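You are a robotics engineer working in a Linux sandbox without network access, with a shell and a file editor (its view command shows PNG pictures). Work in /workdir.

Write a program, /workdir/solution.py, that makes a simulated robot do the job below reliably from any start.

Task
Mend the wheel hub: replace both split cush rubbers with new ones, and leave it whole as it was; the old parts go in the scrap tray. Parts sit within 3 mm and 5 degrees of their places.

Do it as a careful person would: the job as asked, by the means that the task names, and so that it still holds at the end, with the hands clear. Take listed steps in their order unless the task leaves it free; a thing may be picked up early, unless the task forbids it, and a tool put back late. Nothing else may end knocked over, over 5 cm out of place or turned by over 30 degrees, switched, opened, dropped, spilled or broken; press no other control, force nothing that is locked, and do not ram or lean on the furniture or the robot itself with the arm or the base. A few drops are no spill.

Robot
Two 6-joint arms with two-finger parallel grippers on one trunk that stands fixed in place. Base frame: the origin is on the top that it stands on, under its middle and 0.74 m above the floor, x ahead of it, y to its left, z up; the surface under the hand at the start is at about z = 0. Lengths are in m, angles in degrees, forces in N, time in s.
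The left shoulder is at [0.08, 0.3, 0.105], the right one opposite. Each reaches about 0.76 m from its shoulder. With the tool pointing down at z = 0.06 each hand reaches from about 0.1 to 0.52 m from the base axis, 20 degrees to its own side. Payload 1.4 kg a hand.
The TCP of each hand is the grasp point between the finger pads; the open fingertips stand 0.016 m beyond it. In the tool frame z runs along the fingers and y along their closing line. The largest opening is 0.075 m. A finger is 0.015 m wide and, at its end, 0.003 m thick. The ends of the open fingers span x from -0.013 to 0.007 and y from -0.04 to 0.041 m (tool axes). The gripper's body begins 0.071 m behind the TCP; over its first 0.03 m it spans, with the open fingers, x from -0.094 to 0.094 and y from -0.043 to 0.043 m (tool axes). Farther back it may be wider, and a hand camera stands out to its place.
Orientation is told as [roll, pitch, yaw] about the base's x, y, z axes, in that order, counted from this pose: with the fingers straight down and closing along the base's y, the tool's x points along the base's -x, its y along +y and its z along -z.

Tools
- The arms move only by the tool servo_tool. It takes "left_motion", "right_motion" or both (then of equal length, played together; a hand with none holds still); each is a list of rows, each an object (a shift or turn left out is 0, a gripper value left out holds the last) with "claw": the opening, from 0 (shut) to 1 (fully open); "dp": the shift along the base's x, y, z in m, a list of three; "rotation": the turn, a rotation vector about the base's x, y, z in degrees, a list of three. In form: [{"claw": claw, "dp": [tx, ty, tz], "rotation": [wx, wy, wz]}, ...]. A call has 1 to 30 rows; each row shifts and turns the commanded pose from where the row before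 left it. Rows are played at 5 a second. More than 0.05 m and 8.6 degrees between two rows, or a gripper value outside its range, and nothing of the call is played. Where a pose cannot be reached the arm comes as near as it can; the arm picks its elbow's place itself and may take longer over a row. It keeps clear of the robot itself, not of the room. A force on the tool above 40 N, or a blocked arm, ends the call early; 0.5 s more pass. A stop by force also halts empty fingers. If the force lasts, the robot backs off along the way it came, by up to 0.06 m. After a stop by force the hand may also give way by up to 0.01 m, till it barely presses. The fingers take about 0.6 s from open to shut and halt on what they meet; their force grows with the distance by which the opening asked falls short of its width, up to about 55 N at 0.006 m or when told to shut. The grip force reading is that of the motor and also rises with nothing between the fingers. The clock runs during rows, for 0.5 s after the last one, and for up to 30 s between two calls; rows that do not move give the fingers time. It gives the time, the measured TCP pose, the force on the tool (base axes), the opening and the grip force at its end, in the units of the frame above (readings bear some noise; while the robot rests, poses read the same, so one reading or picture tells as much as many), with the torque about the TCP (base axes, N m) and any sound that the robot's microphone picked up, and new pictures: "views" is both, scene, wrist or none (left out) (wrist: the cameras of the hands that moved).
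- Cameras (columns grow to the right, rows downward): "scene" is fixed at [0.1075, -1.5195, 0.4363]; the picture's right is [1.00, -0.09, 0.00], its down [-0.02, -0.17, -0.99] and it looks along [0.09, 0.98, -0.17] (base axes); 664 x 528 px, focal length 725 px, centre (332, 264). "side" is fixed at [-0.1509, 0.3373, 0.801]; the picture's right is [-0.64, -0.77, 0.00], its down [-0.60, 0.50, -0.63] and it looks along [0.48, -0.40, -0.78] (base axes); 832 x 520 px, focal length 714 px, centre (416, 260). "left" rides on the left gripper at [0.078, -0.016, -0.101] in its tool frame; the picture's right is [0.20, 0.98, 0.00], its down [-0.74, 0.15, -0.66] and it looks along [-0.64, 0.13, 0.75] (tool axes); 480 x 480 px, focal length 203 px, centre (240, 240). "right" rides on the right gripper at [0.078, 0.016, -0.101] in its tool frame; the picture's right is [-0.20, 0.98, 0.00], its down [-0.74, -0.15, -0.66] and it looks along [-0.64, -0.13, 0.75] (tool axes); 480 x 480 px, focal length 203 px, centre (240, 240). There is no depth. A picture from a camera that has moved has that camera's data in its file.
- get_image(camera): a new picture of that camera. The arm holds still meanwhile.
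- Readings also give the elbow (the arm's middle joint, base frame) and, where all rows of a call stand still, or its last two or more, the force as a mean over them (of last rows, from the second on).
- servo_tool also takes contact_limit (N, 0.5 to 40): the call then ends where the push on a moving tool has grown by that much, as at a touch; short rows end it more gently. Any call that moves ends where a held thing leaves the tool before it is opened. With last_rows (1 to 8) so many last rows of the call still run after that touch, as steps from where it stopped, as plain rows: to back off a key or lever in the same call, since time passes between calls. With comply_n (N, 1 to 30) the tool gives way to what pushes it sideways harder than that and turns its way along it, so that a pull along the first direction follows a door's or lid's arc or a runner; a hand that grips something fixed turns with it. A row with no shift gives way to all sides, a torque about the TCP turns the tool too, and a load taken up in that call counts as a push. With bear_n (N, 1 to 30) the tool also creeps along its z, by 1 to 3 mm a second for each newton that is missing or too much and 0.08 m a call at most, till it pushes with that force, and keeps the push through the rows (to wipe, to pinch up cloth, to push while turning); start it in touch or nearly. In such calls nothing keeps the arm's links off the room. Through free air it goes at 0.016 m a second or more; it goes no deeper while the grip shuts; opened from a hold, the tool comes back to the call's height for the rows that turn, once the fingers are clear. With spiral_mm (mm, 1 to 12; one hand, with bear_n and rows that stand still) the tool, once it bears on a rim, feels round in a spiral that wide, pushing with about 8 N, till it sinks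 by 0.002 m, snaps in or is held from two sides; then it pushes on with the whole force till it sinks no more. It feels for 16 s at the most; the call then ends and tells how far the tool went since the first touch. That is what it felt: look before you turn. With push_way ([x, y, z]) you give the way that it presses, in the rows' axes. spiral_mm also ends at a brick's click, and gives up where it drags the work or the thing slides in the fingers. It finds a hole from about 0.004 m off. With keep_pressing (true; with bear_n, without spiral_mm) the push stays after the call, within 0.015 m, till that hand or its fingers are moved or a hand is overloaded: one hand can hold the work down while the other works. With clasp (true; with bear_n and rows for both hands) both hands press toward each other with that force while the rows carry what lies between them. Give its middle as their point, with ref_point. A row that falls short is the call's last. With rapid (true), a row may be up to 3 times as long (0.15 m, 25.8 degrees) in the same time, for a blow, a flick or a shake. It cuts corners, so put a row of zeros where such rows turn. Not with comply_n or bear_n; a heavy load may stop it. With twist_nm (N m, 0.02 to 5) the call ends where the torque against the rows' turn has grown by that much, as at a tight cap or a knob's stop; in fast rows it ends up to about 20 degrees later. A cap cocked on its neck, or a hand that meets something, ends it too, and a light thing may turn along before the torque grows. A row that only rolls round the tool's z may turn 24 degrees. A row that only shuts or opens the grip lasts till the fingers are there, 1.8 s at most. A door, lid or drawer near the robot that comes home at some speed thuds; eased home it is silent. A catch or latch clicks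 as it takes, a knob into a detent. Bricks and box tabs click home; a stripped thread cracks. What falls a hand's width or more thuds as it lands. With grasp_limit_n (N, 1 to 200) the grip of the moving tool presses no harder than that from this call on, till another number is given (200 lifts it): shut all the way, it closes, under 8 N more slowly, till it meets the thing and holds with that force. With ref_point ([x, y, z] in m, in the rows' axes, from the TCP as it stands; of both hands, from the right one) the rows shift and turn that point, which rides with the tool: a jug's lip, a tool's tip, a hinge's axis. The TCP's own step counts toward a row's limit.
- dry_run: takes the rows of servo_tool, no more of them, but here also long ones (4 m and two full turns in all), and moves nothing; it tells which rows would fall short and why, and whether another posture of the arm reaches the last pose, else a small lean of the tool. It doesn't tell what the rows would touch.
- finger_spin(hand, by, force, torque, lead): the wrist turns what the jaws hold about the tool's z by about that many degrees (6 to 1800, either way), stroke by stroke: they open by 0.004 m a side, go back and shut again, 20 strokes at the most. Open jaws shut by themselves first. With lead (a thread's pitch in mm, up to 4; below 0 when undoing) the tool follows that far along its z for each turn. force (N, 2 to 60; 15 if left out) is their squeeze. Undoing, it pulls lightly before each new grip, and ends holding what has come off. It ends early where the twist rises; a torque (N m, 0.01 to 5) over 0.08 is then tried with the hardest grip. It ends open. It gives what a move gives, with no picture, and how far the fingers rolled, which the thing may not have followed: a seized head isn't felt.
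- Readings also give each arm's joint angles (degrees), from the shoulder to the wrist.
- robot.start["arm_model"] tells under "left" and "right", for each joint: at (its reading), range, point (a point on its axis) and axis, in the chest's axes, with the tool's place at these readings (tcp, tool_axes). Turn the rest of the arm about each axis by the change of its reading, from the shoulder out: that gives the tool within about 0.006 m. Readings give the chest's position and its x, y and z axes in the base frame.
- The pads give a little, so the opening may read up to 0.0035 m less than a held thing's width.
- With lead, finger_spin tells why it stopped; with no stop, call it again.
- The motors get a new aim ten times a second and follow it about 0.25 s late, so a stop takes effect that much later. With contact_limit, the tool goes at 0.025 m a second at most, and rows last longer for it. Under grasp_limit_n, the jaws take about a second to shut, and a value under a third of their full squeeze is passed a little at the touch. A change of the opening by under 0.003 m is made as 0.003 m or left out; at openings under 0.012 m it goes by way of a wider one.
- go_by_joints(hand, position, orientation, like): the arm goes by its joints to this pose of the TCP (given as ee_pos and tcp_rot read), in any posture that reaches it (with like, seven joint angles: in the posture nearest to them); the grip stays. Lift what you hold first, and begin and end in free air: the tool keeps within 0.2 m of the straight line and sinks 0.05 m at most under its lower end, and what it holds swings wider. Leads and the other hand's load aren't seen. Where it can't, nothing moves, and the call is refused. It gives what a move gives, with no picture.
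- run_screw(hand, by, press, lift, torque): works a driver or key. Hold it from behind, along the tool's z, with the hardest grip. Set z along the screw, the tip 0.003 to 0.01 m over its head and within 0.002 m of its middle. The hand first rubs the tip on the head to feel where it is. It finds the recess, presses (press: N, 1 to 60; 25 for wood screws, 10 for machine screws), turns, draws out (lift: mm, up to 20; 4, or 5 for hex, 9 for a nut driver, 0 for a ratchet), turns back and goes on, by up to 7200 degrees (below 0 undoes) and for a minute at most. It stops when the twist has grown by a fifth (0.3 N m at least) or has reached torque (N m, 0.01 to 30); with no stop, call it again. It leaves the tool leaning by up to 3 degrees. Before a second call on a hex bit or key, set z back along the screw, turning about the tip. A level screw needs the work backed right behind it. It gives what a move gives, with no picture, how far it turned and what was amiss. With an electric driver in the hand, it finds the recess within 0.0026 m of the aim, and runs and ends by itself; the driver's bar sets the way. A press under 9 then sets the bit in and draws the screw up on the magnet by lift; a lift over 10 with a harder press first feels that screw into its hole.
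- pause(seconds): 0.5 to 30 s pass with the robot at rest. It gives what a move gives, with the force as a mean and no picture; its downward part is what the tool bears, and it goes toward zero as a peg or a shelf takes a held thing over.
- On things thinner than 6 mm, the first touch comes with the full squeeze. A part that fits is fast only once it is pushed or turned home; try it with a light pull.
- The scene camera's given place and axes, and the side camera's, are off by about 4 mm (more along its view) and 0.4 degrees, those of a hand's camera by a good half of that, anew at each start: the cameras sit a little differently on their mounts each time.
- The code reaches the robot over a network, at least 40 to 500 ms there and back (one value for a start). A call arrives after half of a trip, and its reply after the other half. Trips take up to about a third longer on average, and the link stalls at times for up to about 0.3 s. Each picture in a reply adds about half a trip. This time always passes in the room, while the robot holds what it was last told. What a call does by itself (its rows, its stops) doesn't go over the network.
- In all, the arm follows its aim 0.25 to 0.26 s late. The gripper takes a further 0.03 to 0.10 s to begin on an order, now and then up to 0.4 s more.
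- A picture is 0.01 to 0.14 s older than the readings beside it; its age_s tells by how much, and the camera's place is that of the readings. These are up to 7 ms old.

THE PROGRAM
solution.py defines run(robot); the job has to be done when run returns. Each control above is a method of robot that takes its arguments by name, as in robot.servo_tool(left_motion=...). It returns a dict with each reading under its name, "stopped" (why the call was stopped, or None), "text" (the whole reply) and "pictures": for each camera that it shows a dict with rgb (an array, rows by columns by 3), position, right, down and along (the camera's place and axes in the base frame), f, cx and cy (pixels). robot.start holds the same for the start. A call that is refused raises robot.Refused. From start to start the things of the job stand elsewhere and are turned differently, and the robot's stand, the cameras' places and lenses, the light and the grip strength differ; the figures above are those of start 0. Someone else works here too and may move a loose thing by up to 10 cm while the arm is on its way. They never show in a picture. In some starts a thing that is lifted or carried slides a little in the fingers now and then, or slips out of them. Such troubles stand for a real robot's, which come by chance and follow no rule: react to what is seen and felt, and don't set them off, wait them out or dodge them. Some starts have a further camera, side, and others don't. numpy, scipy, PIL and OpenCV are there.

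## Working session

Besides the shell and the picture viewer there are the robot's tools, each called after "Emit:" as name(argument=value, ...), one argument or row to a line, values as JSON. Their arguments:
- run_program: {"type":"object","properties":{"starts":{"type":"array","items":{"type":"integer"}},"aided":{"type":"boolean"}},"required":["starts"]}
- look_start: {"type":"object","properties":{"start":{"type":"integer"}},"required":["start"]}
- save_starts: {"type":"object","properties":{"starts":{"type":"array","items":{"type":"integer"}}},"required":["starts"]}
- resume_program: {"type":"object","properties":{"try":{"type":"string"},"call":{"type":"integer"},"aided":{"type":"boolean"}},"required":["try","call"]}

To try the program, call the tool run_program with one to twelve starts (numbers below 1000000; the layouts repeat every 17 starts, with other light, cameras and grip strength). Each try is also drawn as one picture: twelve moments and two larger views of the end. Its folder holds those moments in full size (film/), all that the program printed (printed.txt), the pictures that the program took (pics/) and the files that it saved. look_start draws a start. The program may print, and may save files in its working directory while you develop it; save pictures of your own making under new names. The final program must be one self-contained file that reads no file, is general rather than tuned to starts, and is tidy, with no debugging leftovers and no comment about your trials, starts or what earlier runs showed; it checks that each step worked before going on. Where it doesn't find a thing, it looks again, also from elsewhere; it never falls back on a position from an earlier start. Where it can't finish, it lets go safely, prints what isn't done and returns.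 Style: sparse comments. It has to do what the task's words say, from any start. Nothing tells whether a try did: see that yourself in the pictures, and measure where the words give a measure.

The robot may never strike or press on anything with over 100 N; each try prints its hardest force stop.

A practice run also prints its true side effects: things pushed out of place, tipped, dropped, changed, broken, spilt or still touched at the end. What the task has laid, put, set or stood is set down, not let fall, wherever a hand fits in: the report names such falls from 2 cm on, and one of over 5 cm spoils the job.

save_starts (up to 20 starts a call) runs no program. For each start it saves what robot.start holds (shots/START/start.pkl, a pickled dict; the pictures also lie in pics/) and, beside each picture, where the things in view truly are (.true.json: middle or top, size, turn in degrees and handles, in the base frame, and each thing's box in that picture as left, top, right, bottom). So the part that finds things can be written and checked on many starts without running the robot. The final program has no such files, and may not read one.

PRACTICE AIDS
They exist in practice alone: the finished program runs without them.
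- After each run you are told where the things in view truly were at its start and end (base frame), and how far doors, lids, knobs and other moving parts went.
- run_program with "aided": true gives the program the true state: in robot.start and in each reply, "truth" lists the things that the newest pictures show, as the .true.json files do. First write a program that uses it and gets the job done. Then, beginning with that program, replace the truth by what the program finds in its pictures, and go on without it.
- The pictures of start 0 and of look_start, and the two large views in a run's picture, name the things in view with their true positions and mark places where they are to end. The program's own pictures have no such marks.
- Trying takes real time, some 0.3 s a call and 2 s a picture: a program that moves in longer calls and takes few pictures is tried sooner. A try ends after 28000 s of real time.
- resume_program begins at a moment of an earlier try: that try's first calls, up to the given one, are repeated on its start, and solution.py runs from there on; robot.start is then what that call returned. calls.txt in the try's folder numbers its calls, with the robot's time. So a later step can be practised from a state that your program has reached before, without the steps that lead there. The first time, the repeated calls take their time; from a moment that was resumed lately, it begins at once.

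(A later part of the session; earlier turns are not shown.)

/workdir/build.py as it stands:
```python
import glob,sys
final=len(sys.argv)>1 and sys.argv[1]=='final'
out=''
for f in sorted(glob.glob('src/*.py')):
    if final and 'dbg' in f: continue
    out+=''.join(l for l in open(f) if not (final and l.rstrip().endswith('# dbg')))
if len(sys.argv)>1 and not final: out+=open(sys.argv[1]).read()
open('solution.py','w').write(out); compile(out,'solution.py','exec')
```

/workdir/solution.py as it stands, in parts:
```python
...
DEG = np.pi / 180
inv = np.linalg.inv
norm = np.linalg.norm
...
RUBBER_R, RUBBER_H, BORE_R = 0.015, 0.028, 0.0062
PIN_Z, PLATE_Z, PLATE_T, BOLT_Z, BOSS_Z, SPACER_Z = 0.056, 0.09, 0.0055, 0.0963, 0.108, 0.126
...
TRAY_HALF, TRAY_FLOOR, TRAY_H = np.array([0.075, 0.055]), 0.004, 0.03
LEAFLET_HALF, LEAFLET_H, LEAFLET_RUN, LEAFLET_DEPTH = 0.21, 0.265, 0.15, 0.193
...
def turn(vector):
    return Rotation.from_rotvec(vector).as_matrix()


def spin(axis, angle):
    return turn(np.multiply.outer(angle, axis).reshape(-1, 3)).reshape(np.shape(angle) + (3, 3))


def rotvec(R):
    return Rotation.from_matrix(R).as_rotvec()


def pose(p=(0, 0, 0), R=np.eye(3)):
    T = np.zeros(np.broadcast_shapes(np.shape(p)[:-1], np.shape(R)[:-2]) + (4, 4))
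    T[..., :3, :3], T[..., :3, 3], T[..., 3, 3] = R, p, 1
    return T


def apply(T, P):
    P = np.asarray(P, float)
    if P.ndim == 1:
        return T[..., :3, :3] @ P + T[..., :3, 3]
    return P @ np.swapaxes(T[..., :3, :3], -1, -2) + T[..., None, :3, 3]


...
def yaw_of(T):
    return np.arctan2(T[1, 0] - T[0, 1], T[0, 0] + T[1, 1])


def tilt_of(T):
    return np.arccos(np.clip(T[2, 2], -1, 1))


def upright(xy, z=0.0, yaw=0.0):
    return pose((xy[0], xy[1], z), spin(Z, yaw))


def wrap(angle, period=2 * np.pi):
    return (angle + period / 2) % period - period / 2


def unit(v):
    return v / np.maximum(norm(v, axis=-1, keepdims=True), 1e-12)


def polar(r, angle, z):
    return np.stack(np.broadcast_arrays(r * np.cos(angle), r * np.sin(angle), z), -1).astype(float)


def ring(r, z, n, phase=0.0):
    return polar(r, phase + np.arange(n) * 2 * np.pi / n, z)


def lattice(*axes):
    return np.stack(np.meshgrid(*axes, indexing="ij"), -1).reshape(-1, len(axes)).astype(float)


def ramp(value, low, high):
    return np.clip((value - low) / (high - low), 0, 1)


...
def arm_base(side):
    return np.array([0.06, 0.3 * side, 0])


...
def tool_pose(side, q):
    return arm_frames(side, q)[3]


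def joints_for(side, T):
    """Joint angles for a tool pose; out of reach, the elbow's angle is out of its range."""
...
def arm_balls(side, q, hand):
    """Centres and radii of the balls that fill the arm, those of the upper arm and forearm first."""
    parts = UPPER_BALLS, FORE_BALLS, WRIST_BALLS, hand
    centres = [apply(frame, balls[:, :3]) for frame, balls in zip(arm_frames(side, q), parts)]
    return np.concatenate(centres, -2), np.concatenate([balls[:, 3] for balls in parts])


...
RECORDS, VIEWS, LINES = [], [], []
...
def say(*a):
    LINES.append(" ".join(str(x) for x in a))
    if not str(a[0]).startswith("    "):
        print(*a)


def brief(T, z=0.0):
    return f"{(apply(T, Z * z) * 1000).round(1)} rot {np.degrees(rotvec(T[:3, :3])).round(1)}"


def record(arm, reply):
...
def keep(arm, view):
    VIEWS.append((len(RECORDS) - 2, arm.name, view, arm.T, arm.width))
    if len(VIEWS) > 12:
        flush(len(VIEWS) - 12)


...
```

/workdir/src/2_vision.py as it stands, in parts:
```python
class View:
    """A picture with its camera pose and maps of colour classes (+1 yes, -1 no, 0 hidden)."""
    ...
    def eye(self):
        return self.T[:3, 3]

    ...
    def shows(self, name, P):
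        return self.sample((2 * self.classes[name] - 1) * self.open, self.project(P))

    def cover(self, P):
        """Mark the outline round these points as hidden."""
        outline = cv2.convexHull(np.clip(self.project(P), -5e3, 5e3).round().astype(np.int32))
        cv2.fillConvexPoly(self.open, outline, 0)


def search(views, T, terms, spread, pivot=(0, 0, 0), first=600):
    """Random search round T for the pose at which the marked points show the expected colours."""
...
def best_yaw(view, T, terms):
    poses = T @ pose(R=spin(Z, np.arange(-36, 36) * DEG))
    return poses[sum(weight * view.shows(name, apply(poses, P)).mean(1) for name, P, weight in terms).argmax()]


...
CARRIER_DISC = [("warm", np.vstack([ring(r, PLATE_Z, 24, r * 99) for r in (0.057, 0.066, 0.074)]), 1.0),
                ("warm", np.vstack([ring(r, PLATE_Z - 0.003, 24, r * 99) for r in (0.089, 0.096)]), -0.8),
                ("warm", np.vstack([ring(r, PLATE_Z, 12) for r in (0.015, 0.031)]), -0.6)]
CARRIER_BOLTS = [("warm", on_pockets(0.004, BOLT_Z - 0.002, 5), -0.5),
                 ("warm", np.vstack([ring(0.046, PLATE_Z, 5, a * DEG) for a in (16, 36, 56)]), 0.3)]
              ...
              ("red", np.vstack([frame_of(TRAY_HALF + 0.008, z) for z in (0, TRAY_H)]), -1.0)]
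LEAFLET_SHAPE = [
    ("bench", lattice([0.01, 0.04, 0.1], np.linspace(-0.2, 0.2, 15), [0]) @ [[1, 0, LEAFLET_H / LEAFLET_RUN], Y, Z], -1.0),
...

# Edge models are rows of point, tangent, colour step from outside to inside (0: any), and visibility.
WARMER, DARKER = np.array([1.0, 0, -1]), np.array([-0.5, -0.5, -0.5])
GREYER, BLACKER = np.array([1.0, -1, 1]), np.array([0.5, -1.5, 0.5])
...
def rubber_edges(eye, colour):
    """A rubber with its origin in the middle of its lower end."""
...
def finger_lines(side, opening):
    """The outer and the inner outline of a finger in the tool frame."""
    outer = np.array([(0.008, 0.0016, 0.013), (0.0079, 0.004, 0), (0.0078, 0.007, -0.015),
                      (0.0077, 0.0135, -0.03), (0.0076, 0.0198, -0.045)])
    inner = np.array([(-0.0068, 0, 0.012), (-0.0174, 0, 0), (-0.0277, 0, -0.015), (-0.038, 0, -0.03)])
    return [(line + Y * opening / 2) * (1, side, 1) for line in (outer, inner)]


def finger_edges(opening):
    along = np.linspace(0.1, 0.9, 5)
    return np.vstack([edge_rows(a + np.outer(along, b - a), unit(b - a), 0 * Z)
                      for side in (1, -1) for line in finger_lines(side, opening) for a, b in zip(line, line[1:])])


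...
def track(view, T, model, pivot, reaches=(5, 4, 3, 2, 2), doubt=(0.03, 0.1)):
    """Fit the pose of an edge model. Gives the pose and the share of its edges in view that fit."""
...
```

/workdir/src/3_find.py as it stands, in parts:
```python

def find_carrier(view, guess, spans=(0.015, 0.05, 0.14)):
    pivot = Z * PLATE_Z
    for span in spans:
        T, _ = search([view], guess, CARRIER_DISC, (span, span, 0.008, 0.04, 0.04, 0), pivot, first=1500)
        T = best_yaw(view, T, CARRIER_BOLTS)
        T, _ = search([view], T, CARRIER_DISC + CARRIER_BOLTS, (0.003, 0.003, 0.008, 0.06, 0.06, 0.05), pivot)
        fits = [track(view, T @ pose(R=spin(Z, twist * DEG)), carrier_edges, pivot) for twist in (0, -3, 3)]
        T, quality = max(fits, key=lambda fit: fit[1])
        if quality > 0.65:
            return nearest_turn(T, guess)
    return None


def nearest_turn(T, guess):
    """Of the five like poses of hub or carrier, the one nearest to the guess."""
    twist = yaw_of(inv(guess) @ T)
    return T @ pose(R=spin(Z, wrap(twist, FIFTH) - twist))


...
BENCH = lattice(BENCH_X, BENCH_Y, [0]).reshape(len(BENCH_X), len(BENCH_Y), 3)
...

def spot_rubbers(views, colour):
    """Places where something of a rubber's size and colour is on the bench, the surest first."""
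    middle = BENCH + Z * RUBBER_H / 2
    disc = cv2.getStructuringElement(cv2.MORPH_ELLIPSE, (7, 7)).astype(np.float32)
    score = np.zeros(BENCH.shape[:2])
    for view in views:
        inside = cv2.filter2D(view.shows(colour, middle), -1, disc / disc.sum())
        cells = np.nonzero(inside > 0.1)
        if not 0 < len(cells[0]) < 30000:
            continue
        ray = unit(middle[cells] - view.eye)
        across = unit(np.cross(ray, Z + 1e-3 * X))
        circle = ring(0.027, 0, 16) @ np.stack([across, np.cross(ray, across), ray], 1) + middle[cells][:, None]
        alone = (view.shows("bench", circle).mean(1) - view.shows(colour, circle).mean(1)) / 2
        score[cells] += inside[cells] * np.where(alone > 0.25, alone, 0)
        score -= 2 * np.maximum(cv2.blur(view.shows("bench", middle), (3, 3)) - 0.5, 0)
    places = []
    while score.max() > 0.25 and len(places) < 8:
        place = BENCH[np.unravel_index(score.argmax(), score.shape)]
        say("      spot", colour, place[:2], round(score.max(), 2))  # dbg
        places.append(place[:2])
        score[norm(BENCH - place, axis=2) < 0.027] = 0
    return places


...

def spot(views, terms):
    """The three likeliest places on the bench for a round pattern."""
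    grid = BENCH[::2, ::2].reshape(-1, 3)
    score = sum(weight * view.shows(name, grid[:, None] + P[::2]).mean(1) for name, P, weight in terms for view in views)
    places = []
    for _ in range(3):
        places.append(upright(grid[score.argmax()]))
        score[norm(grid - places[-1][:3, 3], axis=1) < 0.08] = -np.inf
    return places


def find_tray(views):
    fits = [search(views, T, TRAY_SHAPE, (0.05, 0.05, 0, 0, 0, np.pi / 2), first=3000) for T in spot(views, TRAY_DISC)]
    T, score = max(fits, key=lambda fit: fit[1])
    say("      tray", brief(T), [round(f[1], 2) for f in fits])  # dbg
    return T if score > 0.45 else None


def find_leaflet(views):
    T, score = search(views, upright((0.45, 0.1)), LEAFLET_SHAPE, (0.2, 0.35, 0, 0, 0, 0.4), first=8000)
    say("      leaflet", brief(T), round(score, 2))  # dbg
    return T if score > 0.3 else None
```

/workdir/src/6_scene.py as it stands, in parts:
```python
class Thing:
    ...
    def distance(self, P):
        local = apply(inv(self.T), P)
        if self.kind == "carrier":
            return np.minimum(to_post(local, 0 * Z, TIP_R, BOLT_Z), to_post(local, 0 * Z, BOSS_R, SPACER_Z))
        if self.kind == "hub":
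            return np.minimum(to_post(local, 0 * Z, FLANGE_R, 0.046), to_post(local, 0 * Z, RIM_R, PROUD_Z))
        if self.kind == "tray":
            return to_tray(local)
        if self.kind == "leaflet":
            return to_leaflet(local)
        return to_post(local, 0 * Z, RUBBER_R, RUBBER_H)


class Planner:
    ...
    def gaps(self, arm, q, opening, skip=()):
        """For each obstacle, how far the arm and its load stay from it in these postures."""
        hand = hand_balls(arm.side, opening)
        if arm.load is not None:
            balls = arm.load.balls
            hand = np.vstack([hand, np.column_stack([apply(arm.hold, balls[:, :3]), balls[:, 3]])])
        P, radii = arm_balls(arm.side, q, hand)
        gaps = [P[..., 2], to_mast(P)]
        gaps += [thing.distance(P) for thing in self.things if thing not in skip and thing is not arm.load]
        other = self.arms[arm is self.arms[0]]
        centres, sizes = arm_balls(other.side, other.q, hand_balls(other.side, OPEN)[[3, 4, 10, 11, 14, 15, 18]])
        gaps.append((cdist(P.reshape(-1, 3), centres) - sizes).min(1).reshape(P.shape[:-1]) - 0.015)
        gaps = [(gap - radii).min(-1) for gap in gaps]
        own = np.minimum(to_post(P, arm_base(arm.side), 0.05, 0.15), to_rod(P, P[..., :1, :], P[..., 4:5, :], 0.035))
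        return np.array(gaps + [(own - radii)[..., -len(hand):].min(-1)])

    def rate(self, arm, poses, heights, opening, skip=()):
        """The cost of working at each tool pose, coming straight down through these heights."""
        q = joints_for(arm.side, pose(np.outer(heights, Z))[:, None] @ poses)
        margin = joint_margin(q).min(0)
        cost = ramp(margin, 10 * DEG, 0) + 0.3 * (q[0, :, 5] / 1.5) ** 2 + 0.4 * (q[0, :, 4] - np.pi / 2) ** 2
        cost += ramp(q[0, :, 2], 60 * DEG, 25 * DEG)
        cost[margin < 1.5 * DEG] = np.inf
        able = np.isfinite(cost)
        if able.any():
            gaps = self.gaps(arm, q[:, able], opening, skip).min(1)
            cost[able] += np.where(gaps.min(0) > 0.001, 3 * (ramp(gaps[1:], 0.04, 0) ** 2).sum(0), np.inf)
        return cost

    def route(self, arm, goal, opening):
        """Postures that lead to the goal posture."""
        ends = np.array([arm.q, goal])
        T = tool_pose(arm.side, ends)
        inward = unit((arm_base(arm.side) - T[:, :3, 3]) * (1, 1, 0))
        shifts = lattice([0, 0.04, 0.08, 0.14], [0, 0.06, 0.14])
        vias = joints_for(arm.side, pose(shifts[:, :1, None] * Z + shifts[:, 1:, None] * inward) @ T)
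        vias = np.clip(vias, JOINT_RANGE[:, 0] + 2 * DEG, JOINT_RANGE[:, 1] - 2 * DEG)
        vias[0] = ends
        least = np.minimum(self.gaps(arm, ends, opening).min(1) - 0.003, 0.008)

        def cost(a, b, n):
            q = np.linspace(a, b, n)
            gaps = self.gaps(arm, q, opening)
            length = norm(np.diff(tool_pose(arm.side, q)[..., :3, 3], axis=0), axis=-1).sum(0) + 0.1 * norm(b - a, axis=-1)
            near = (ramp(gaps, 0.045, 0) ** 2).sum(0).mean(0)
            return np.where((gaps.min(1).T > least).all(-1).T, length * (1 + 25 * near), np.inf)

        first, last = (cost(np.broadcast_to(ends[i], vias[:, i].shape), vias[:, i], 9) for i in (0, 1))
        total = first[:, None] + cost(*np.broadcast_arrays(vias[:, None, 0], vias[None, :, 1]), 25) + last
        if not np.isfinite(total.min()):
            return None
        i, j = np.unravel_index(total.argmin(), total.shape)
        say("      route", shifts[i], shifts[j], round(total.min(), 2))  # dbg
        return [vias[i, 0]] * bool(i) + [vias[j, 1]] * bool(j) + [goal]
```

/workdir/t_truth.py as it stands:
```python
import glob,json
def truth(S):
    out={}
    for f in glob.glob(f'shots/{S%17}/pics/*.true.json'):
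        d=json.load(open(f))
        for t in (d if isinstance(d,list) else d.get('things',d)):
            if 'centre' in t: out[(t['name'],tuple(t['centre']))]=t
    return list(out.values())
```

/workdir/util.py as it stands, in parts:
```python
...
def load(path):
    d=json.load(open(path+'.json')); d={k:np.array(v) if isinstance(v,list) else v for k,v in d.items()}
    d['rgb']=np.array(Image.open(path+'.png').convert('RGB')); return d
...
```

View /workdir/v/a.png

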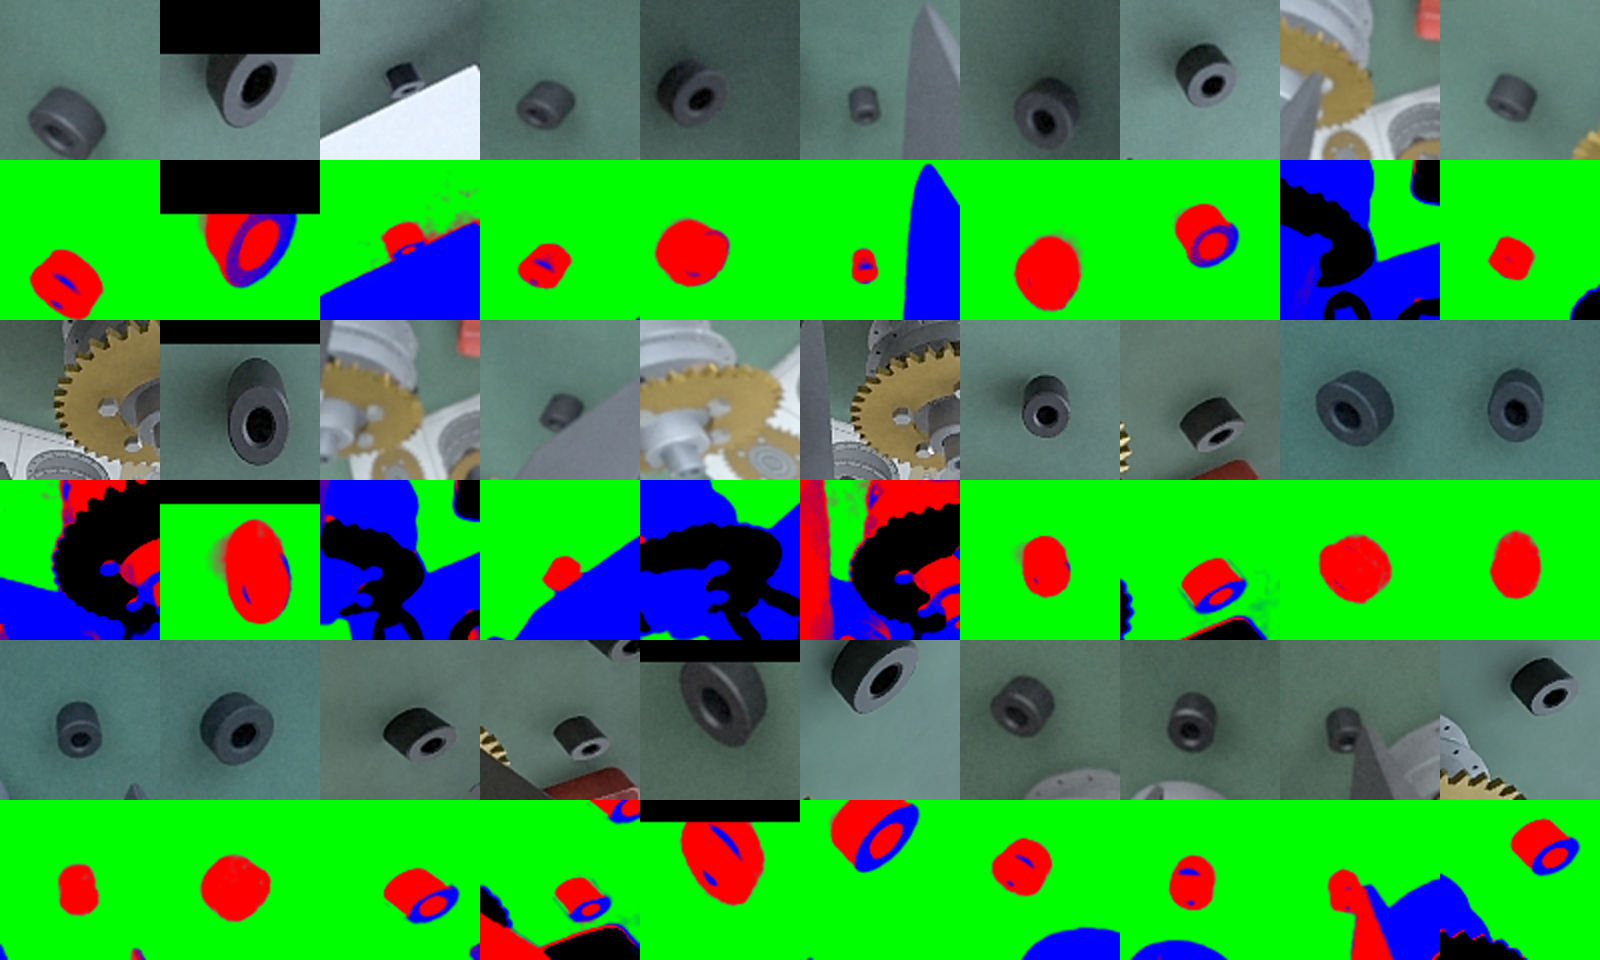

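```bash
cd /workdir; cat > src/4_kinematics.py <<'EOF'


JOINT_RANGE = np.array([(-148, 173), (-88, 118), (25, 175), (-88, 88), (2, 178), (-118, 118)]) * DEG
SHOULDER, UPPER_ARM, FOREARM = np.array([0.02, 0, 0.105]), 0.264, np.array([-0.06, 0, 0.245])
WRIST_LINK, TCP_OFFSET, DOWN = 0.074, np.array([0.044, 0, 0.1663]), np.diag([-1.0, 1, -1])
OPEN, TIP = 0.075, np.array([0, 0, 0.016])

# Balls (x, y, z, radius) that fill the links.
UPPER_BALLS = np.array([(0, 0, z, 0.042) for z in np.linspace(0.06, UPPER_ARM, 5)])
FORE_BALLS = np.array([(-0.06, 0, z, 0.042) for z in np.linspace(0.04, 0.245, 5)])
WRIST_BALLS = np.array([(0, 0, 0.035, 0.04), (-0.051, 0, 0.07, 0.04)])


def hand_balls(side, opening):
    w = opening / 2
    half = np.array([(-0.002, w + 0.003, 0.009, 0.008), (-0.005, w + 0.006, -0.01, 0.012),
                     (-0.012, w + 0.01, -0.033, 0.018), (-0.02, w + 0.012, -0.058, 0.02),
                     (-0.062, w + 0.012, -0.06, 0.022), (-0.025, 0.03, -0.085, 0.023), (-0.066, 0.03, -0.085, 0.025)])
    middle = [(-0.044, 0, -0.12, 0.034), (-0.044, 0, -0.165, 0.036), (0.01, 0, -0.128, 0.014),
              (0.045, -0.01 * side, -0.118, 0.014), (0.08, -0.016 * side, -0.105, 0.02)]
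    return np.vstack([half, half * (1, -1, 1, 1), middle])


class Chain:
    """The geometry of an arm whose joints lie at their readings plus offsets."""

    def __init__(self, side, offsets=np.zeros(6), shift=np.zeros(3)):
        self.side, self.offsets, self.base = side, offsets, np.array([0.06, 0.3 * side, 0]) + shift

    def frames(self, q):
        q, side = np.moveaxis(q + self.offsets, -1, 0), self.side
        upper = pose(self.base, spin(Z, -side * q[0])) @ pose(SHOULDER, spin(Y, q[1]))
        fore = upper @ pose(Z * UPPER_ARM, spin(Y, q[2]))
        wrist = fore @ pose(FOREARM, spin(Y, q[3]))
        hand = wrist @ pose(Z * WRIST_LINK, spin(X, side * (np.pi / 2 - q[4])) @ spin(Z, -side * q[5]))
        return upper, fore, wrist, hand @ pose(TCP_OFFSET)

    def tool(self, q):
        return self.frames(q)[3]

    def joints(self, T):
        """Joint readings for a tool pose. Out of reach, the elbow's is out of its range."""
        x, y, z = np.moveaxis(apply(T, -TCP_OFFSET) - self.base, -1, 0)
        azimuth = np.arctan2(y, x)
        R = spin(Z, -azimuth) @ T[..., :3, :3]
        pitch = np.arctan2(R[..., 0, 2], R[..., 2, 2]) % (2 * np.pi)
        out = np.hypot(x, y) - SHOULDER[0] - WRIST_LINK * np.sin(pitch)
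        up = z - SHOULDER[2] - WRIST_LINK * np.cos(pitch)
        fore = norm(FOREARM)
        bend = np.arccos(np.clip((out ** 2 + up ** 2 - UPPER_ARM ** 2 - fore ** 2) / (2 * UPPER_ARM * fore), -1, 1))
        shoulder = np.arctan2(out, up) - np.arctan2(fore * np.sin(bend), UPPER_ARM + fore * np.cos(bend))
        elbow = bend - np.arctan2(FOREARM[0], FOREARM[2])
        return np.stack([-self.side * azimuth, shoulder, elbow, pitch - shoulder - elbow,
                         np.pi / 2 + self.side * np.arcsin(np.clip(R[..., 1, 2], -1, 1)),
                         -self.side * np.arctan2(R[..., 1, 0], R[..., 1, 1])], -1) - self.offsets

    def balls(self, q, hand):
        """Centres and radii of the balls that fill the arm, from the upper arm to the hand."""
        parts = UPPER_BALLS, FORE_BALLS, WRIST_BALLS, hand
        centres = [apply(frame, balls[:, :3]) for frame, balls in zip(self.frames(q), parts)]
        return np.concatenate(centres, -2), np.concatenate([balls[:, 3] for balls in parts])

    def perch(self, azimuth, reach, height, lean):
        """A posture in free air; the azimuth counts toward the robot's middle."""
        yaw = -self.side * azimuth * DEG
        return within_range(self.joints(stance(self.base + polar(reach, yaw, height), yaw, lean * DEG)))


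def joint_margin(q):
    return np.minimum(q - JOINT_RANGE[:, 0], JOINT_RANGE[:, 1] - q).min(-1)


def within_range(q):
    return np.clip(q, JOINT_RANGE[:, 0] + 1.5 * DEG, JOINT_RANGE[:, 1] - 1.5 * DEG)


def stance(point, yaw, lean, tool_point=(0, 0, 0)):
    """The tool pose with tool_point at point, the pads upright and the fingers leaning toward yaw."""
    return pose(point, spin(Z, yaw) @ spin(Y, -np.asarray(lean)) @ DOWN) @ pose(-np.asarray(tool_point))


def outside(*excess):
    """Signed distance from a convex body, given how far a point exceeds its bounds."""
    excess = np.array(np.broadcast_arrays(*excess))
    return norm(np.maximum(excess, 0), axis=0) + np.minimum(excess.max(0), 0)


def to_post(P, radius, top):
    return outside(norm(P[..., :2], axis=-1) - radius, P[..., 2] - top)


def to_rod(P, a, b, radius):
    share = np.clip(((P - a) * (b - a)).sum(-1, keepdims=True) / ((b - a) ** 2).sum(-1, keepdims=True), 0, 1)
    return norm(P - a - share * (b - a), axis=-1) - radius


def to_tray(P):
    x, y, z = np.moveaxis(np.abs(P), -1, 0)
    return outside(np.abs(outside(x - TRAY_HALF[0] + 0.002, y - TRAY_HALF[1] + 0.002)) - 0.003, z - TRAY_H)


def to_leaflet(P):
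    x, y, z = np.moveaxis(P, -1, 0)
    front = (z * LEAFLET_RUN - x * LEAFLET_H) / np.hypot(LEAFLET_RUN, LEAFLET_H)
    return outside(np.max([front, z - LEAFLET_H - 0.01, x - LEAFLET_DEPTH], 0), np.abs(y) - LEAFLET_HALF - 0.01)


def to_mast(P):
    return np.minimum(to_post(P, 0.055, 0.1), to_rod(P, 0.08 * Z, np.array([-0.18, 0, 0.56]), 0.025))
EOF
cat > src/5_arm.py <<'EOF'


def gripper_outlines(opening):
    """Point sets in the tool frame whose outlines hide the gripper in its camera's picture."""
    outlines = [lattice([-0.1, -0.002], [-0.052, 0.052], [-0.11, -0.06]),
                lattice([-0.1, -0.005], [-0.045, 0.045], [-0.2, -0.1])]
    for side in (1, -1):
        root = (lattice([-0.085, 0.008], [0, 0.028], [-0.06]) + Y * opening / 2) * (1, side, 1)
        tip = (lattice([-0.004, 0.008], [0, 0.002], [0.016]) + Y * opening / 2) * (1, side, 1)
        outlines.append(np.vstack(finger_lines(side, opening) + [root, tip]))
    return outlines


class Arm:
    """One arm with its camera. read is the tool pose as the motors tell it, T the corrected one."""

    def __init__(self, robot, name):
        self.robot, self.name, self.side = robot, name, 1 if name == "left" else -1
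        self.chain = self.nominal = Chain(self.side)
        self.load = self.hold = None
        self.mount_errors = []
        self.note(robot.start)
        self.first_q, self.first_place = self.q, self.read[:3, 3]

    def note(self, reply):
        R = Rotation.from_euler("xyz", reply[f"{self.name}_tcp_rot"], degrees=True).as_matrix()
        self.read = pose(reply[f"{self.name}_ee_pos"], R @ DOWN)
        self.q = self.nominal.joints(self.read)
        self.width = float(reply[f"{self.name}_gripper_width"])
        self.force = np.array(reply[f"{self.name}_force"], float)
        self.picture = (reply.get("pictures") or {}).get(self.name)
        self.stopped = reply.get("stopped")
        record(self, reply)  # dbg

    @property
    def T(self):
        return self.chain.tool(self.q)

    def corrected(self, errors):
        """The chain with these joint offsets and this position error in the first posture."""
        drift = Chain(self.side, errors[:6]).tool(self.first_q)[:3, 3] - self.first_place
        return Chain(self.side, errors[:6], errors[6:] - drift)

    def look(self):
        if self.picture is None:
            self.send([{"dp": [0, 0, 0]}], views="wrist")
        view, self.picture = View(self.picture), None
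        view.T = inv(self.read) @ view.T
        if self.load is None and self.width > OPEN - 0.001:
            self.find_fingers(view)
        view.T = view.mount = pose(np.median(self.mount_errors or [0 * Z], 0)) @ view.T
        for points in gripper_outlines(self.width):
            view.cover(points)
        view.open = cv2.erode(view.open, np.ones((3, 3)))
        view.arm, view.q, view.T = self, self.q, self.T @ view.mount
        keep(self, view)  # dbg
        return view

    def find_fingers(self, view):
        T, quality = track(view, np.eye(4), lambda eye: finger_edges(self.width), 0 * Z,
                           (9, 7, 5, 4, 3, 2, 2), doubt=(0.005, 1e-4))
        view.drawn = []  # dbg
        if quality > 0.6:
            self.mount_errors.append(-T[:3, 3])

    def send(self, rows, **options):
        self.note(self.robot.servo_tool(**{f"{self.name}_motion": rows}, **options))

    def play(self, postures, opening=None, look=False, **options):
        """Go through these postures, one a row."""
        poses = list(self.nominal.tool(np.vstack([postures, postures[-1]])))
        while poses:
            part, poses = [self.read] + poses[:30], poses[30:]
            rows = [{"dp": (b - a)[:3, 3].tolist(), "rotation": (rotvec(b[:3, :3] @ a[:3, :3].T) / DEG).tolist()}
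                    for a, b in zip(part, part[1:])]
            if opening is not None:
                rows[0]["claw"] = min(1.0, opening / OPEN)
            self.send(rows, **options, **({"views": "wrist"} if look and not poses else {}))
            if self.stopped or poses and norm((self.read - part[-1])[:3, 3]) > 0.012:
                break

    def follow(self, waypoints, **options):
        """Go by the joints from posture to posture."""
        pace, postures = 0.035 if self.load is None else 0.025, []
        for a, b in zip([self.q] + waypoints, waypoints):
            fine = self.nominal.tool(np.linspace(a, b, 9))
            shift = norm(np.diff(fine[:, :3, 3], axis=0), axis=1).max()
            angle = norm(rotvec(fine[1:, :3, :3] @ np.swapaxes(fine[:-1, :3, :3], 1, 2)), axis=1).max()
            postures.extend(np.linspace(a, b, int(8 * max(shift / pace, angle / (6 * DEG))) + 2)[1:])
        self.play(postures, **options)

    def glide(self, goal, pace=0.012, **options):
        """Go straight to a tool pose."""
        start = self.T
        shift, angle = (goal - start)[:3, 3], rotvec(goal[:3, :3] @ start[:3, :3].T)
        rows = int(max(norm(shift) / pace, norm(angle) / (3 * DEG))) + 1
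        share = np.arange(1, rows + 1)[:, None] / rows
        poses = pose(start[:3, 3] + share * shift, turn(share * angle) @ start[:3, :3])
        self.play(within_range(self.chain.joints(poses)), **options)
        say("      glide off", ((self.T - goal)[:3, 3] * 1000).round(1), (rotvec(self.T[:3, :3] @ goal[:3, :3].T) / DEG).round(1))  # dbg

    def grip(self, opening, **options):
        self.send([{"claw": min(1.0, opening / OPEN)}, {"dp": [0, 0, 0]}], **options)


class Calibration:
    """Learns the errors of both arms' readings from sights of parts that stand upright on the bench."""

    DOUBT = np.r_[np.array([0.4, 0.4, 0.4, 4, 3, 4]) * DEG, 0.003, 0.003, 0.003]

    def __init__(self, arms):
        self.arms, self.errors, self.sights = arms, np.zeros((2, 9)), []

    def learn(self, view, T, pivot, height, unmoved=False):
        """T has its pivot at this height; all unmoved sights show one and the same pose. Gives T corrected."""
        seen = inv(view.arm.chain.tool(view.q)) @ T
        known = sum(sight[0] is view.arm for sight in self.sights) > 1
        if tilt_of(T) > (4 if known else 14) * DEG or abs(apply(T, pivot)[2] - height) > (0.012 if known else 0.04):
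            return T
        weight = min(1.0, 0.2 / norm(apply(T, pivot) - view.eye)) ** 1.5
        self.sights.append((view.arm, view.q, seen @ pose(pivot), height, weight, unmoved))
        self.sights = [sight for age, sight in enumerate(self.sights[::-1]) if sight[5] or age < 16][::-1]
        arms, q, things, heights, weights, shared = (np.array(column) for column in zip(*self.sights))

        def misfit(errors):
            P = things.copy()
            for arm, own in zip(self.arms, errors.reshape(2, 9)):
                if (arms == arm).any():
                    P[arms == arm] = arm.corrected(own).tool(q[arms == arm]) @ things[arms == arm]
            level = np.column_stack([P[:, :2, 2] / (0.3 * DEG), (P[:, 2, 3] - heights) / 0.001]) * weights[:, None]
            flat = np.column_stack([P[:, :2, 3] / 0.0015, wrap(np.arctan2(P[:, 1, 0], P[:, 0, 0]) - yaw_of(T)) / (0.4 * DEG)])[shared]
            if shared.any():
                flat = (flat - np.average(flat, 0, weights[shared] ** 2)) * weights[shared, None]
            return np.r_[level.ravel(), flat.ravel(), (errors.reshape(2, 9) / self.DOUBT).ravel()]

        fit = least_squares(misfit, self.errors.ravel(), x_scale=np.tile(self.DOUBT, 2), loss="soft_l1", f_scale=2, max_nfev=12)
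        self.errors = fit.x.reshape(2, 9)
        for arm, own in zip(self.arms, self.errors):
            arm.chain = arm.corrected(own)
        view.T = view.arm.chain.tool(view.q) @ view.mount
        own = self.errors[self.arms.index(view.arm)]  # dbg
        say("      offsets", view.arm.name, (own[:6] / DEG).round(1), (own[6:] * 1000).round(1), "was", brief(T, pivot[2]), "now", brief(view.arm.chain.tool(view.q) @ seen, pivot[2]))  # dbg
        return view.arm.chain.tool(view.q) @ seen
EOF
python3 - <<'EOF'
s=open('src/6_scene.py').read()
s=s.replace("to_post(local, 0 * Z, ","to_post(local, ")
s=s.replace("arm_balls(arm.side, q, hand)","arm.chain.balls(q, hand)").replace("arm_balls(other.side, other.q, hand_balls(other.side, OPEN)[[3, 4, 10, 11, 14, 15, 18]])","other.chain.balls(other.q, hand_balls(other.side, OPEN))")
s=s.replace("to_post(P, arm_base(arm.side), 0.05, 0.15)","to_post(P - arm.nominal.base, 0.05, 0.15)")
s=s.replace("joints_for(arm.side, ","arm.chain.joints(").replace("tool_pose(arm.side, ","arm.chain.tool(").replace("arm_base(arm.side)","arm.chain.base")
s=s.replace("""        vias = np.clip(vias, JOINT_RANGE[:, 0] + 2 * DEG, JOINT_RANGE[:, 1] - 2 * DEG)
""","        vias = within_range(vias)\n")
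open('src/6_scene.py','w').write(s)

s=open('src/3_find.py').read()
a=s.index('def find_carrier'); b=s.index('def nearest_turn')
s=s[:a]+'''def find_carrier(view, guess, spans=(0.015, 0.05, 0.14)):
    pivot = Z * PLATE_Z
    for span in spans:
        doubt = min(span, 0.05)
        T, _ = search([view], guess, CARRIER_DISC, (span, span, doubt / 2, 3 * doubt, 3 * doubt, 0), pivot, first=2500)
        T = best_yaw(view, T, CARRIER_BOLTS)
        T, _ = search([view], T, CARRIER_DISC + CARRIER_BOLTS, (0.003, 0.003, 0.008, 0.06, 0.06, 0.05), pivot)
        fits = [track(view, T @ pose(R=spin(Z, twist * DEG)), carrier_edges, pivot) for twist in (0, -3, 3)]
        T, quality = max(fits, key=lambda fit: fit[1])
        say("      carrier", brief(T, PLATE_Z), round(quality, 2))  # dbg
        if quality > 0.65:
            return nearest_turn(T, guess)
    return None


'''+s[b:]
a=s.index('def spot_rubbers'); b=s.index('def spot(')
s=s[:a]+'''def spot_rubbers(views, kind, floor=0.0):
    """Places where something of a rubber's size and colour is on the bench, with scores, the surest first."""
    colour = "tan" if kind == "split" else "black"
    middle = BENCH + Z * (floor + RUBBER_H / 2)
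    score = np.zeros(BENCH.shape[:2])
    for view in views:
        cells = np.nonzero(cv2.blur(view.shows(colour, middle), (5, 5)) > 0.05)
        if not 0 < len(cells[0]) < 30000:
            continue
        ray = unit(middle[cells] - view.eye)
        across = unit(np.cross(ray, Z + 1e-3 * X))
        axes = np.stack([across, np.cross(ray, across), ray], 1)
        inside, around = (ring(r, 0, 16) @ axes + middle[cells][:, None] for r in (0.012, 0.025))
        score[cells] += (ramp(-view.shows("bench", inside).mean(1), 0.3, 1)
                         * ramp(view.shows(colour, inside).mean(1), -0.6, 0)
                         * ramp(view.shows("bench", around).mean(1), -0.2, 1))
    score = cv2.GaussianBlur(score, (3, 3), 0)
    places = []
    while score.max() > 0.2 and len(places) < 8:
        place = BENCH[np.unravel_index(score.argmax(), score.shape)]
        places.append((place[:2], score.max()))
        score[norm(BENCH - place, axis=2) < 0.033] = 0
    return places


def find_rubber(view, guess, kind, span):
    """A rubber that stands on the bench within span of the guess."""
    step = WARMER if kind == "split" else BLACKER
    places = [place for place, _ in spot_rubbers([view], kind) if norm(place - guess[:2, 3]) < span]
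    for place in sorted(places, key=lambda place: norm(place - guess[:2, 3])):
        T, quality = track(view, upright(place), lambda eye: rubber_edges(eye, step), Z * RUBBER_H / 2,
                           (6, 4, 3, 2, 2), doubt=(0.003, 0.005))
        say("      rubber", brief(T), round(quality, 2))  # dbg
        if quality > 0.6 and abs(T[2, 3]) < 0.012:
            return T
    return None


'''+s[b:]
a=s.index('def find_leaflet')
s=s[:a]+'''def find_leaflet(views, hub):
    """The leaflet that stands behind the hub."""
    fits = [search(views, upright(hub[:2, 3] + (0.17, y)), LEAFLET_SHAPE, (0.05, 0.08, 0, 0, 0, 0.2), first=1500)
            for y in (-0.12, 0, 0.12)]
    T, score = max(fits, key=lambda fit: fit[1])
    say("      leaflet", brief(T), [round(float(f[1]), 2) for f in fits])  # dbg
    return T if score > 0.4 else None
'''
s=s.replace("[round(f[1], 2) for f in fits]","[round(float(f[1]), 2) for f in fits]")
open('src/3_find.py','w').write(s)
s=open('src/2_vision.py').read()
a=s.index('LEAFLET_SHAPE = ['); b=s.index('# Edge models')
s=s[:a]+'''SLOPE = np.array([[1, 0, LEAFLET_H / LEAFLET_RUN], Y, Z])
LEAFLET_SHAPE = [("bench", lattice([0.004, 0.012, 0.03, 0.06], np.linspace(-0.2, 0.2, 21), [0]) @ SLOPE, -1.0),
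                 ("bench", lattice([-0.006, -0.015], np.linspace(-0.2, 0.2, 21), [0]), 0.8),
                 ("bench", lattice([0.005, 0.02], [-0.24, -0.222, 0.222, 0.24], [0]) @ SLOPE, 0.25)]

'''+s[b:]
open('src/2_vision.py','w').write(s)
EOF
python3 build.py; cat > t_survey.py <<'EOF'
from solution import *
import solution,sys
from t_truth import truth
class R: pass
for S in [int(a) for a in sys.argv[1:]]:
    d=pickle.load(open(f'runs/005_start{S}/survey.pkl','rb')); r=R(); r.start=d['start']; tr=truth(S)
    arms={n:Arm(r,n) for n in ('left','right')}; cal=Calibration(list(arms.values()))
    first=[a.look() for a in arms.values()]
    fixed=[View(p) for n,p in r.start['pictures'].items() if n not in arms]
    views=[]; reps=d['replies']; second=[reps[2],[x for x in reps if x[0]=='right'][1]]
    for n,rep in reps[:2]+second:
        arms[n].note(rep); views.append(arms[n].look())
    LINES.clear(); t0=time.time()
    g=spot(fixed+views[:2],CARRIER_DISC)[0]
    print('==',S,g[:2,3],[t['centre'] for t in tr if t['name']=='sprocket carrier'])
    for v in views:
        v.T=v.arm.chain.tool(v.q)@v.mount
        T=find_carrier(v,g,(0.015,0.05,0.08))
        if T is not None: g=cal.learn(v,T,Z*PLATE_Z,PLATE_Z,True)
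    for v in views+first: v.T=v.arm.chain.tool(v.q)@v.mount
    find_leaflet(views,g); find_leaflet(views+first,g); find_leaflet(views+first+[v for v in fixed if abs(v.eye[1])<1 and v.eye[0]<.3],g)
    t=[t for t in tr if t['name']=='wheel hub leaflet'][0]; y=np.radians(t['yaw']+90); say('      true',np.array(t['centre'][:2])-0.0965*np.array([np.cos(y),np.sin(y)]),t['yaw']+90)
    find_tray(views+fixed); find_tray(views); say('      true',[(t['centre'],t['yaw']) for t in tr if t['name']=='scrap tray'])
    say('      true',[t['centre'] for t in tr if t['name']=='cush rubber' and t['centre'][2]<.02])
    for vs in [[v] for v in views]+[fixed,fixed+views]:
        say('        '+' | '.join(f'{p} {s:.2f}' for p,s in spot_rubbers(vs,'good')))
    print('\n'.join(l for l in LINES if 'mount' not in l and not l.startswith('    [') and 'TRUTH' not in l and not l.startswith('      carrier')),round(time.time()-t0,1))
    VIEWS.clear()
EOF
python3 t_survey.py 1 2 8 9 14 16
```

```text
== 1 [0.266 0.004] [[0.26, 0.0, 0.082]]
      offsets left [ 0.   0.   0.   0.6  0.6 -0.5] [ 0.   0.  -0.1] was [264.2  -1.4  93.9] rot [-1.  -0.   0.7] now [265.6   1.8  90. ] rot [-0.   0.   0.5]
      offsets right [-0.   0.1  0.   2.8  0.7  0.1] [0.1 0.2 0.3] was [263.2  12.7 102.6] rot [ 2.4 -1.9  0.7] now [264.7   0.9  89.8] rot [ 0.1 -0.1  0.3]
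      offsets left [-0.  -0.  -0.   0.6  0.2 -0.5] [ 0.2 -0.1 -0.4] was [262.9   0.2  89.8] rot [ 0.6 -0.3  0.1] now [262.8   0.4  89.9] rot [ 0.4 -0.1  0.3]
      offsets right [0.  0.1 0.  3.  0.6 0.1] [-0.3 -0.   1.1] was [263.2   2.3  88.9] rot [ 0.2 -0.2  0.1] now [263.3   1.7  89.3] rot [ 0.2 -0.1  0.1]
      leaflet [404.2 -81.9   0. ] rot [ 0.   0.  -4.7] [1.71, 1.71, 1.26]
      leaflet [399.8 -81.7   0. ] rot [ 0.   0.  -5.7] [2.22, 2.22, 1.73]
      leaflet [400.9 -74.1   0. ] rot [ 0.   0.  -5.5] [3.75, 3.75, 2.96]
      true [ 0.3989 -0.0806] -5.0
      tray [253.8 287.7   0. ] rot [  0.    0.  -17.4] [3.49, 3.49, 3.49]
      tray [248.4 287.6   0. ] rot [  0.    0.  -17.2] [2.14, 2.14, 0.41]
      true [([0.251, 0.291, 0.015], 160.0)]
      true [[0.091, 0.09, 0.014], [0.162, 0.176, 0.014]]
        
        [0.166 0.176] 0.77
        [0.094 0.088] 0.60 | [0.166 0.176] 0.39 | [ 0.082 -0.22 ] 0.22
        [0.09  0.092] 0.74 | [0.162 0.176] 0.71 | [ 0.086 -0.22 ] 0.31
        [0.166 0.176] 0.98 | [0.094 0.092] 0.83 | [0.514 0.376] 0.26 | [ 0.31  -0.356] 0.26 | [0.41  0.324] 0.20
        [0.166 0.176] 2.61 | [0.094 0.088] 1.96 | [ 0.082 -0.216] 0.65 | [0.082 0.216] 0.27 | [0.514 0.376] 0.26 | [ 0.31  -0.356] 0.26 | [0.41  0.324] 0.20 3.1
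== 2 [ 0.314 -0.052] [[0.31, -0.05, 0.082]]
      offsets left [-0.  -0.1 -0.  -0.   2.7 -2. ] [ 0.   0.  -0.8] was [309.3 -49.6  97.5] rot [-2.3  2.4  2. ] now [317.4 -47.1  90.6] rot [0.1 0.3 1.4]
      offsets right [ 0.  -0.   0.   1.3  0.1 -2.6] [-0.1  0.3 -0.9] was [314.5 -47.8  97.2] rot [ 1.6 -0.2 -2.6] now [312.  -50.5  90.4] rot [-0.   0.1 -0.2]
      offsets left [ 0.1 -0.   0.  -0.1  2.  -3.4] [-0.1  0.6  0.7] was [316.5 -60.2  84.1] rot [-0.4 -0.3  0.3] now [315.4 -59.3  85.9] rot [-0.4 -0.2  0.1]
      offsets right [ 0.  -0.1 -0.   1.3 -0.  -2.3] [ 0.3 -0.8 -0.6] was [311.4 -51.7  89.4] rot [-0.5 -0.1 -0.1] now [311.2 -51.8  89.6] rot [-0.3 -0.1 -0.2]
      leaflet [484.2 -36.    0. ] rot [ 0.   0.  -0.3] [1.37, 1.37, 1.37]
      leaflet [482.1 -32.4   0. ] rot [0.  0.  0.3] [2.08, 2.08, 2.08]
      leaflet [486.7 -31.5   0. ] rot [0.  0.  1.5] [3.8, 3.8, 3.8]
      true [ 0.4865 -0.0287] 1.0
      tray [349.  139.3   0. ] rot [  0.   0. -41.] [2.82, 2.82, 0.27]
      tray [352.1 139.8   0. ] rot [  0.    0.  -38.6] [1.84, 1.84, 0.41]
      true [([0.351, 0.139, 0.015], -40.0)]
      true [[0.423, -0.063, 0.014], [0.203, -0.166, 0.014]]
        [ 0.206 -0.172] 0.54
        [ 0.206 -0.168] 0.69
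        
        [ 0.206 -0.168] 0.79 | [0.082 0.2  ] 0.23
        [ 0.426 -0.06 ] 0.76 | [0.374 0.344] 0.70 | [ 0.206 -0.156] 0.69 | [0.562 0.28 ] 0.23
        [ 0.206 -0.168] 2.52 | [ 0.426 -0.06 ] 0.76 | [0.374 0.344] 0.70 | [0.078 0.212] 0.25 | [0.562 0.28 ] 0.23 3.1
== 8 [0.266 0.196] [[0.26, 0.2, 0.082]]
      offsets left [ 0.   0.1  0.1  8.3 -1.1  0.7] [0.  0.  0.3] was [270.2 170.6 107.7] rot [-4.3 -7.4 -1.2] now [260.8 202.5  90. ] rot [-0.  -0.  -0.9]
      offsets left [-0.   0.1  0.   8.2 -1.4 -0.1] [0.  0.  0.3] was [261.3 203.5  89.9] rot [ 0.4 -0.  -1. ] now [260.9 201.9  89.8] rot [ 0.1  0.1 -1.7]
      leaflet [442.7 207.    0. ] rot [ 0.  0. -4.] [1.7, 1.72, 1.72]
      leaflet [438.  221.2   0. ] rot [ 0.   0.  -1.9] [2.29, 2.31, 2.29]
      leaflet [438.1 221.1   0. ] rot [ 0.   0.  -1.9] [2.95, 3.01, 3.01]
      true [0.4445 0.2327] -1.0
      tray [212.7 530.7   0. ] rot [  0.    0.  -20.7] [1.22, 0.57, 0.43]
      tray [225.3 505.8   0. ] rot [  0.    0.  -71.9] [0.7, 0.57, 0.38]
      true []
      true [[0.007, 0.42, 0.014], [0.33, 0.322, 0.014]]
        [0.334 0.32 ] 0.42
        
        [0.338 0.324] 0.47
        
        [0.014 0.436] 0.74 | [0.426 0.544] 0.26 | [0.082 0.22 ] 0.22 | [0.358 0.18 ] 0.21
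        [0.338 0.324] 0.90 | [0.014 0.436] 0.74 | [0.082 0.224] 0.39 | [0.426 0.544] 0.26 | [0.358 0.18 ] 0.21 3.0
== 9 [ 0.258 -0.004] [[0.26, 0.0, 0.082]]
      offsets left [ 0.  -0.  -0.  -0.  -0.6  0.4] [ 0.   0.  -0.6] was [250.7  -0.3  89.5] rot [ 0.7 -0.3 -5.2] now [249.   -1.1  90.3] rot [ 0.1  0.  -5.1]
      offsets right [-0.1  0.1  0.  -0.6  0.2  7. ] [0.  0.4 0.7] was [252.6  -4.8  81.7] rot [-2.4 -1.6  6.4] now [263.1  -1.1  89.7] rot [ 0.1 -0.1 -0.1]
      offsets left [-0.  -0.1 -0.  -0.   1.6  5.2] [-0.3 -0.5 -1.4] was [259.7  -1.6  91.7] rot [-0.1  0.4 -1.1] now [261.9  -0.4  90.9] rot [-0.   0.2 -0.4]
      offsets right [-0.3 -0.  -0.  -0.4 -1.2  6.7] [2.1 0.3 0.2] was [258.4  -0.5  89.2] rot [-2.5 -2.6  0.3] now [257.1  -0.3  89.5] rot [-1.6 -1.6  0.2]
      leaflet [424.5  30.    0. ] rot [ 0.   0.  -4.1] [1.77, 1.77, 1.77]
      leaflet [422.8  25.2   0. ] rot [ 0.   0.  -2.5] [1.91, 2.36, 2.36]
      leaflet [425.8  30.2   0. ] rot [ 0.   0.  -3.9] [2.63, 3.2, 3.2]
      true [0.4287 0.0297] -4.0
      tray [309.  222.8   0. ] rot [ 0.   0.  87.7] [3.31, 3.31, 2.69]
      tray [310.3 223.5   0. ] rot [ 0.   0.  89.6] [2.11, 2.11, 0.44]
      true [([0.31, 0.22, 0.015], -90.0)]
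      true [[0.001, 0.108, 0.014], [0.135, 0.04, 0.014]]
        [0.138 0.036] 0.46
        [0.134 0.044] 0.75
        [0.134 0.036] 0.67
        [0.13  0.044] 0.74 | [ 0.014 -0.044] 0.24
        [0.002 0.112] 1.10 | [0.134 0.04 ] 1.02 | [ 0.046 -0.388] 0.47 | [0.038 0.204] 0.47 | [ 0.034 -0.244] 0.45 | [ 0.002 -0.044] 0.21
        [0.134 0.04 ] 3.26 | [0.002 0.112] 1.10 | [ 0.046 -0.388] 0.47 | [0.038 0.204] 0.47 | [ 0.034 -0.244] 0.45 | [ 0.01 -0.04] 0.33 | [ 0.27  -0.068] 0.23 2.9
== 14 [ 0.21 -0.06] [[0.21, -0.05, 0.082]]
      offsets left [-0.   0.   0.   4.  -0.1  0.1] [ 0.   0.  -0.2] was [220.6 -65.4 106.6] rot [-2.5 -3.2  1.3] now [217.9 -49.5  90.1] rot [-0.  -0.1  1.4]
      offsets right [-0.  -0.   0.   5.4  1.6 -2.7] [-0.   0.4 -1.1] was [212.8 -26.3 112.5] rot [ 5.5 -2.6 -1.8] now [213.5 -50.4  90.3] rot [ 0.  -0.   0.1]
      offsets left [-0.1 -0.1  0.   3.6 -0.8 -0.9] [ 0.4 -1.8 -4.5] was [208.8 -35.2  99. ] rot [1.7 0.1 0.7] now [209.3 -38.2  96.4] rot [1.3 0.  0.9]
      offsets right [-0.   0.   0.1  5.3  1.4 -2.9] [-0.4  1.5 -1.6] was [210.3 -45.2  90. ] rot [-0.1 -0.2  0.6] now [210.5 -45.9  89.9] rot [-0.1 -0.1  0.4]
      leaflet [372.9  26.9   0. ] rot [ 0.   0.  -0.3] [1.4, 1.63, 1.63]
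      leaflet [373.2  26.    0. ] rot [ 0.   0.  -1.9] [1.79, 2.06, 2.06]
      leaflet [375.4  26.3   0. ] rot [ 0.   0.  -3.9] [2.2, 2.54, 2.54]
      true [0.3756 0.0261] -3.0
      tray [251.4 143.4   0. ] rot [ 0.   0.  66.2] [2.93, 2.55, 2.93]
      tray [251.2 139.6   0. ] rot [ 0.   0.  66.7] [2.05, 2.05, 0.41]
      true [([0.257, 0.143, 0.015], 66.0)]
      true [[0.285, -0.173, 0.014], [-0.027, 0.246, 0.014]]
        
        [ 0.29  -0.172] 0.74
        [0.082 0.216] 0.39
        [ 0.29  -0.168] 0.70
        [-0.026  0.232] 0.86 | [ 0.286 -0.18 ] 0.71 | [ 0.054 -0.4  ] 0.34 | [ 0.014 -0.048] 0.27 | [0.042 0.196] 0.21
        [ 0.286 -0.172] 1.60 | [-0.026  0.232] 0.86 | [0.082 0.216] 0.41 | [ 0.022 -0.04 ] 0.36 | [ 0.054 -0.4  ] 0.34 | [0.042 0.196] 0.21 3.3
== 16 [ 0.306 -0.052] [[0.31, -0.05, 0.082]]
      offsets left [ 0.  -0.1  0.   3.   1.4 -1. ] [ 0.   0.  -1.2] was [312.4 -59.5 111.6] rot [-3.  -1.   0.9] now [314.7 -46.4  90.9] rot [0.2 0.2 0.6]
      offsets right [-0.  -0.  -0.  -1.   1.2 -1.3] [-0.   0.1 -0.4] was [309.5 -50.7  87.2] rot [ 0.6  1.9 -0.3] now [314.1 -47.2  90.2] rot [-0.   0.1  0.4]
      offsets right [ 0.  -0.  -0.  -1.   1.5 -0.6] [-0.3  0.2 -0.4] was [310.6 -45.6  90.2] rot [0.2 0.3 0.7] now [312.2 -47.3  90.1] rot [0.1 0.2 0. ]
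      leaflet [477.5 -43.3   0. ] rot [ 0.  0. -2.] [1.29, 1.29, 0.97]
      leaflet [476.4 -44.3   0. ] rot [ 0.   0.  -1.9] [1.94, 1.94, 1.45]
      leaflet [478.1 -44.5   0. ] rot [ 0.   0.  -1.1] [2.57, 2.57, 2.11]
      true [ 0.4755 -0.0463] -1.0
      tray [343. 114.   0.] rot [0.  0.  7.8] [2.33, 2.33, 0.54]
      tray [345.3 113.    0. ] rot [0.  0.  8.9] [1.66, 1.66, 0.4]
      true [([0.348, 0.112, 0.015], 9.0)]
      true [[0.137, -0.061, 0.014], [0.251, 0.302, 0.014]]
        [ 0.142 -0.06 ] 0.71 | [0.258 0.304] 0.21
        [0.254 0.292] 0.39 | [ 0.142 -0.056] 0.25
        [0.254 0.3  ] 0.81 | [ 0.138 -0.064] 0.48 | [0.086 0.216] 0.34
        [ 0.138 -0.06 ] 0.72 | [0.082 0.204] 0.36
        [0.25  0.308] 0.91 | [ 0.138 -0.052] 0.67 | [0.078 0.208] 0.54
        [ 0.138 -0.06 ] 2.11 | [0.254 0.3  ] 1.60 | [0.082 0.212] 0.97 | [ 0.026 -0.044] 0.29 3.4
```

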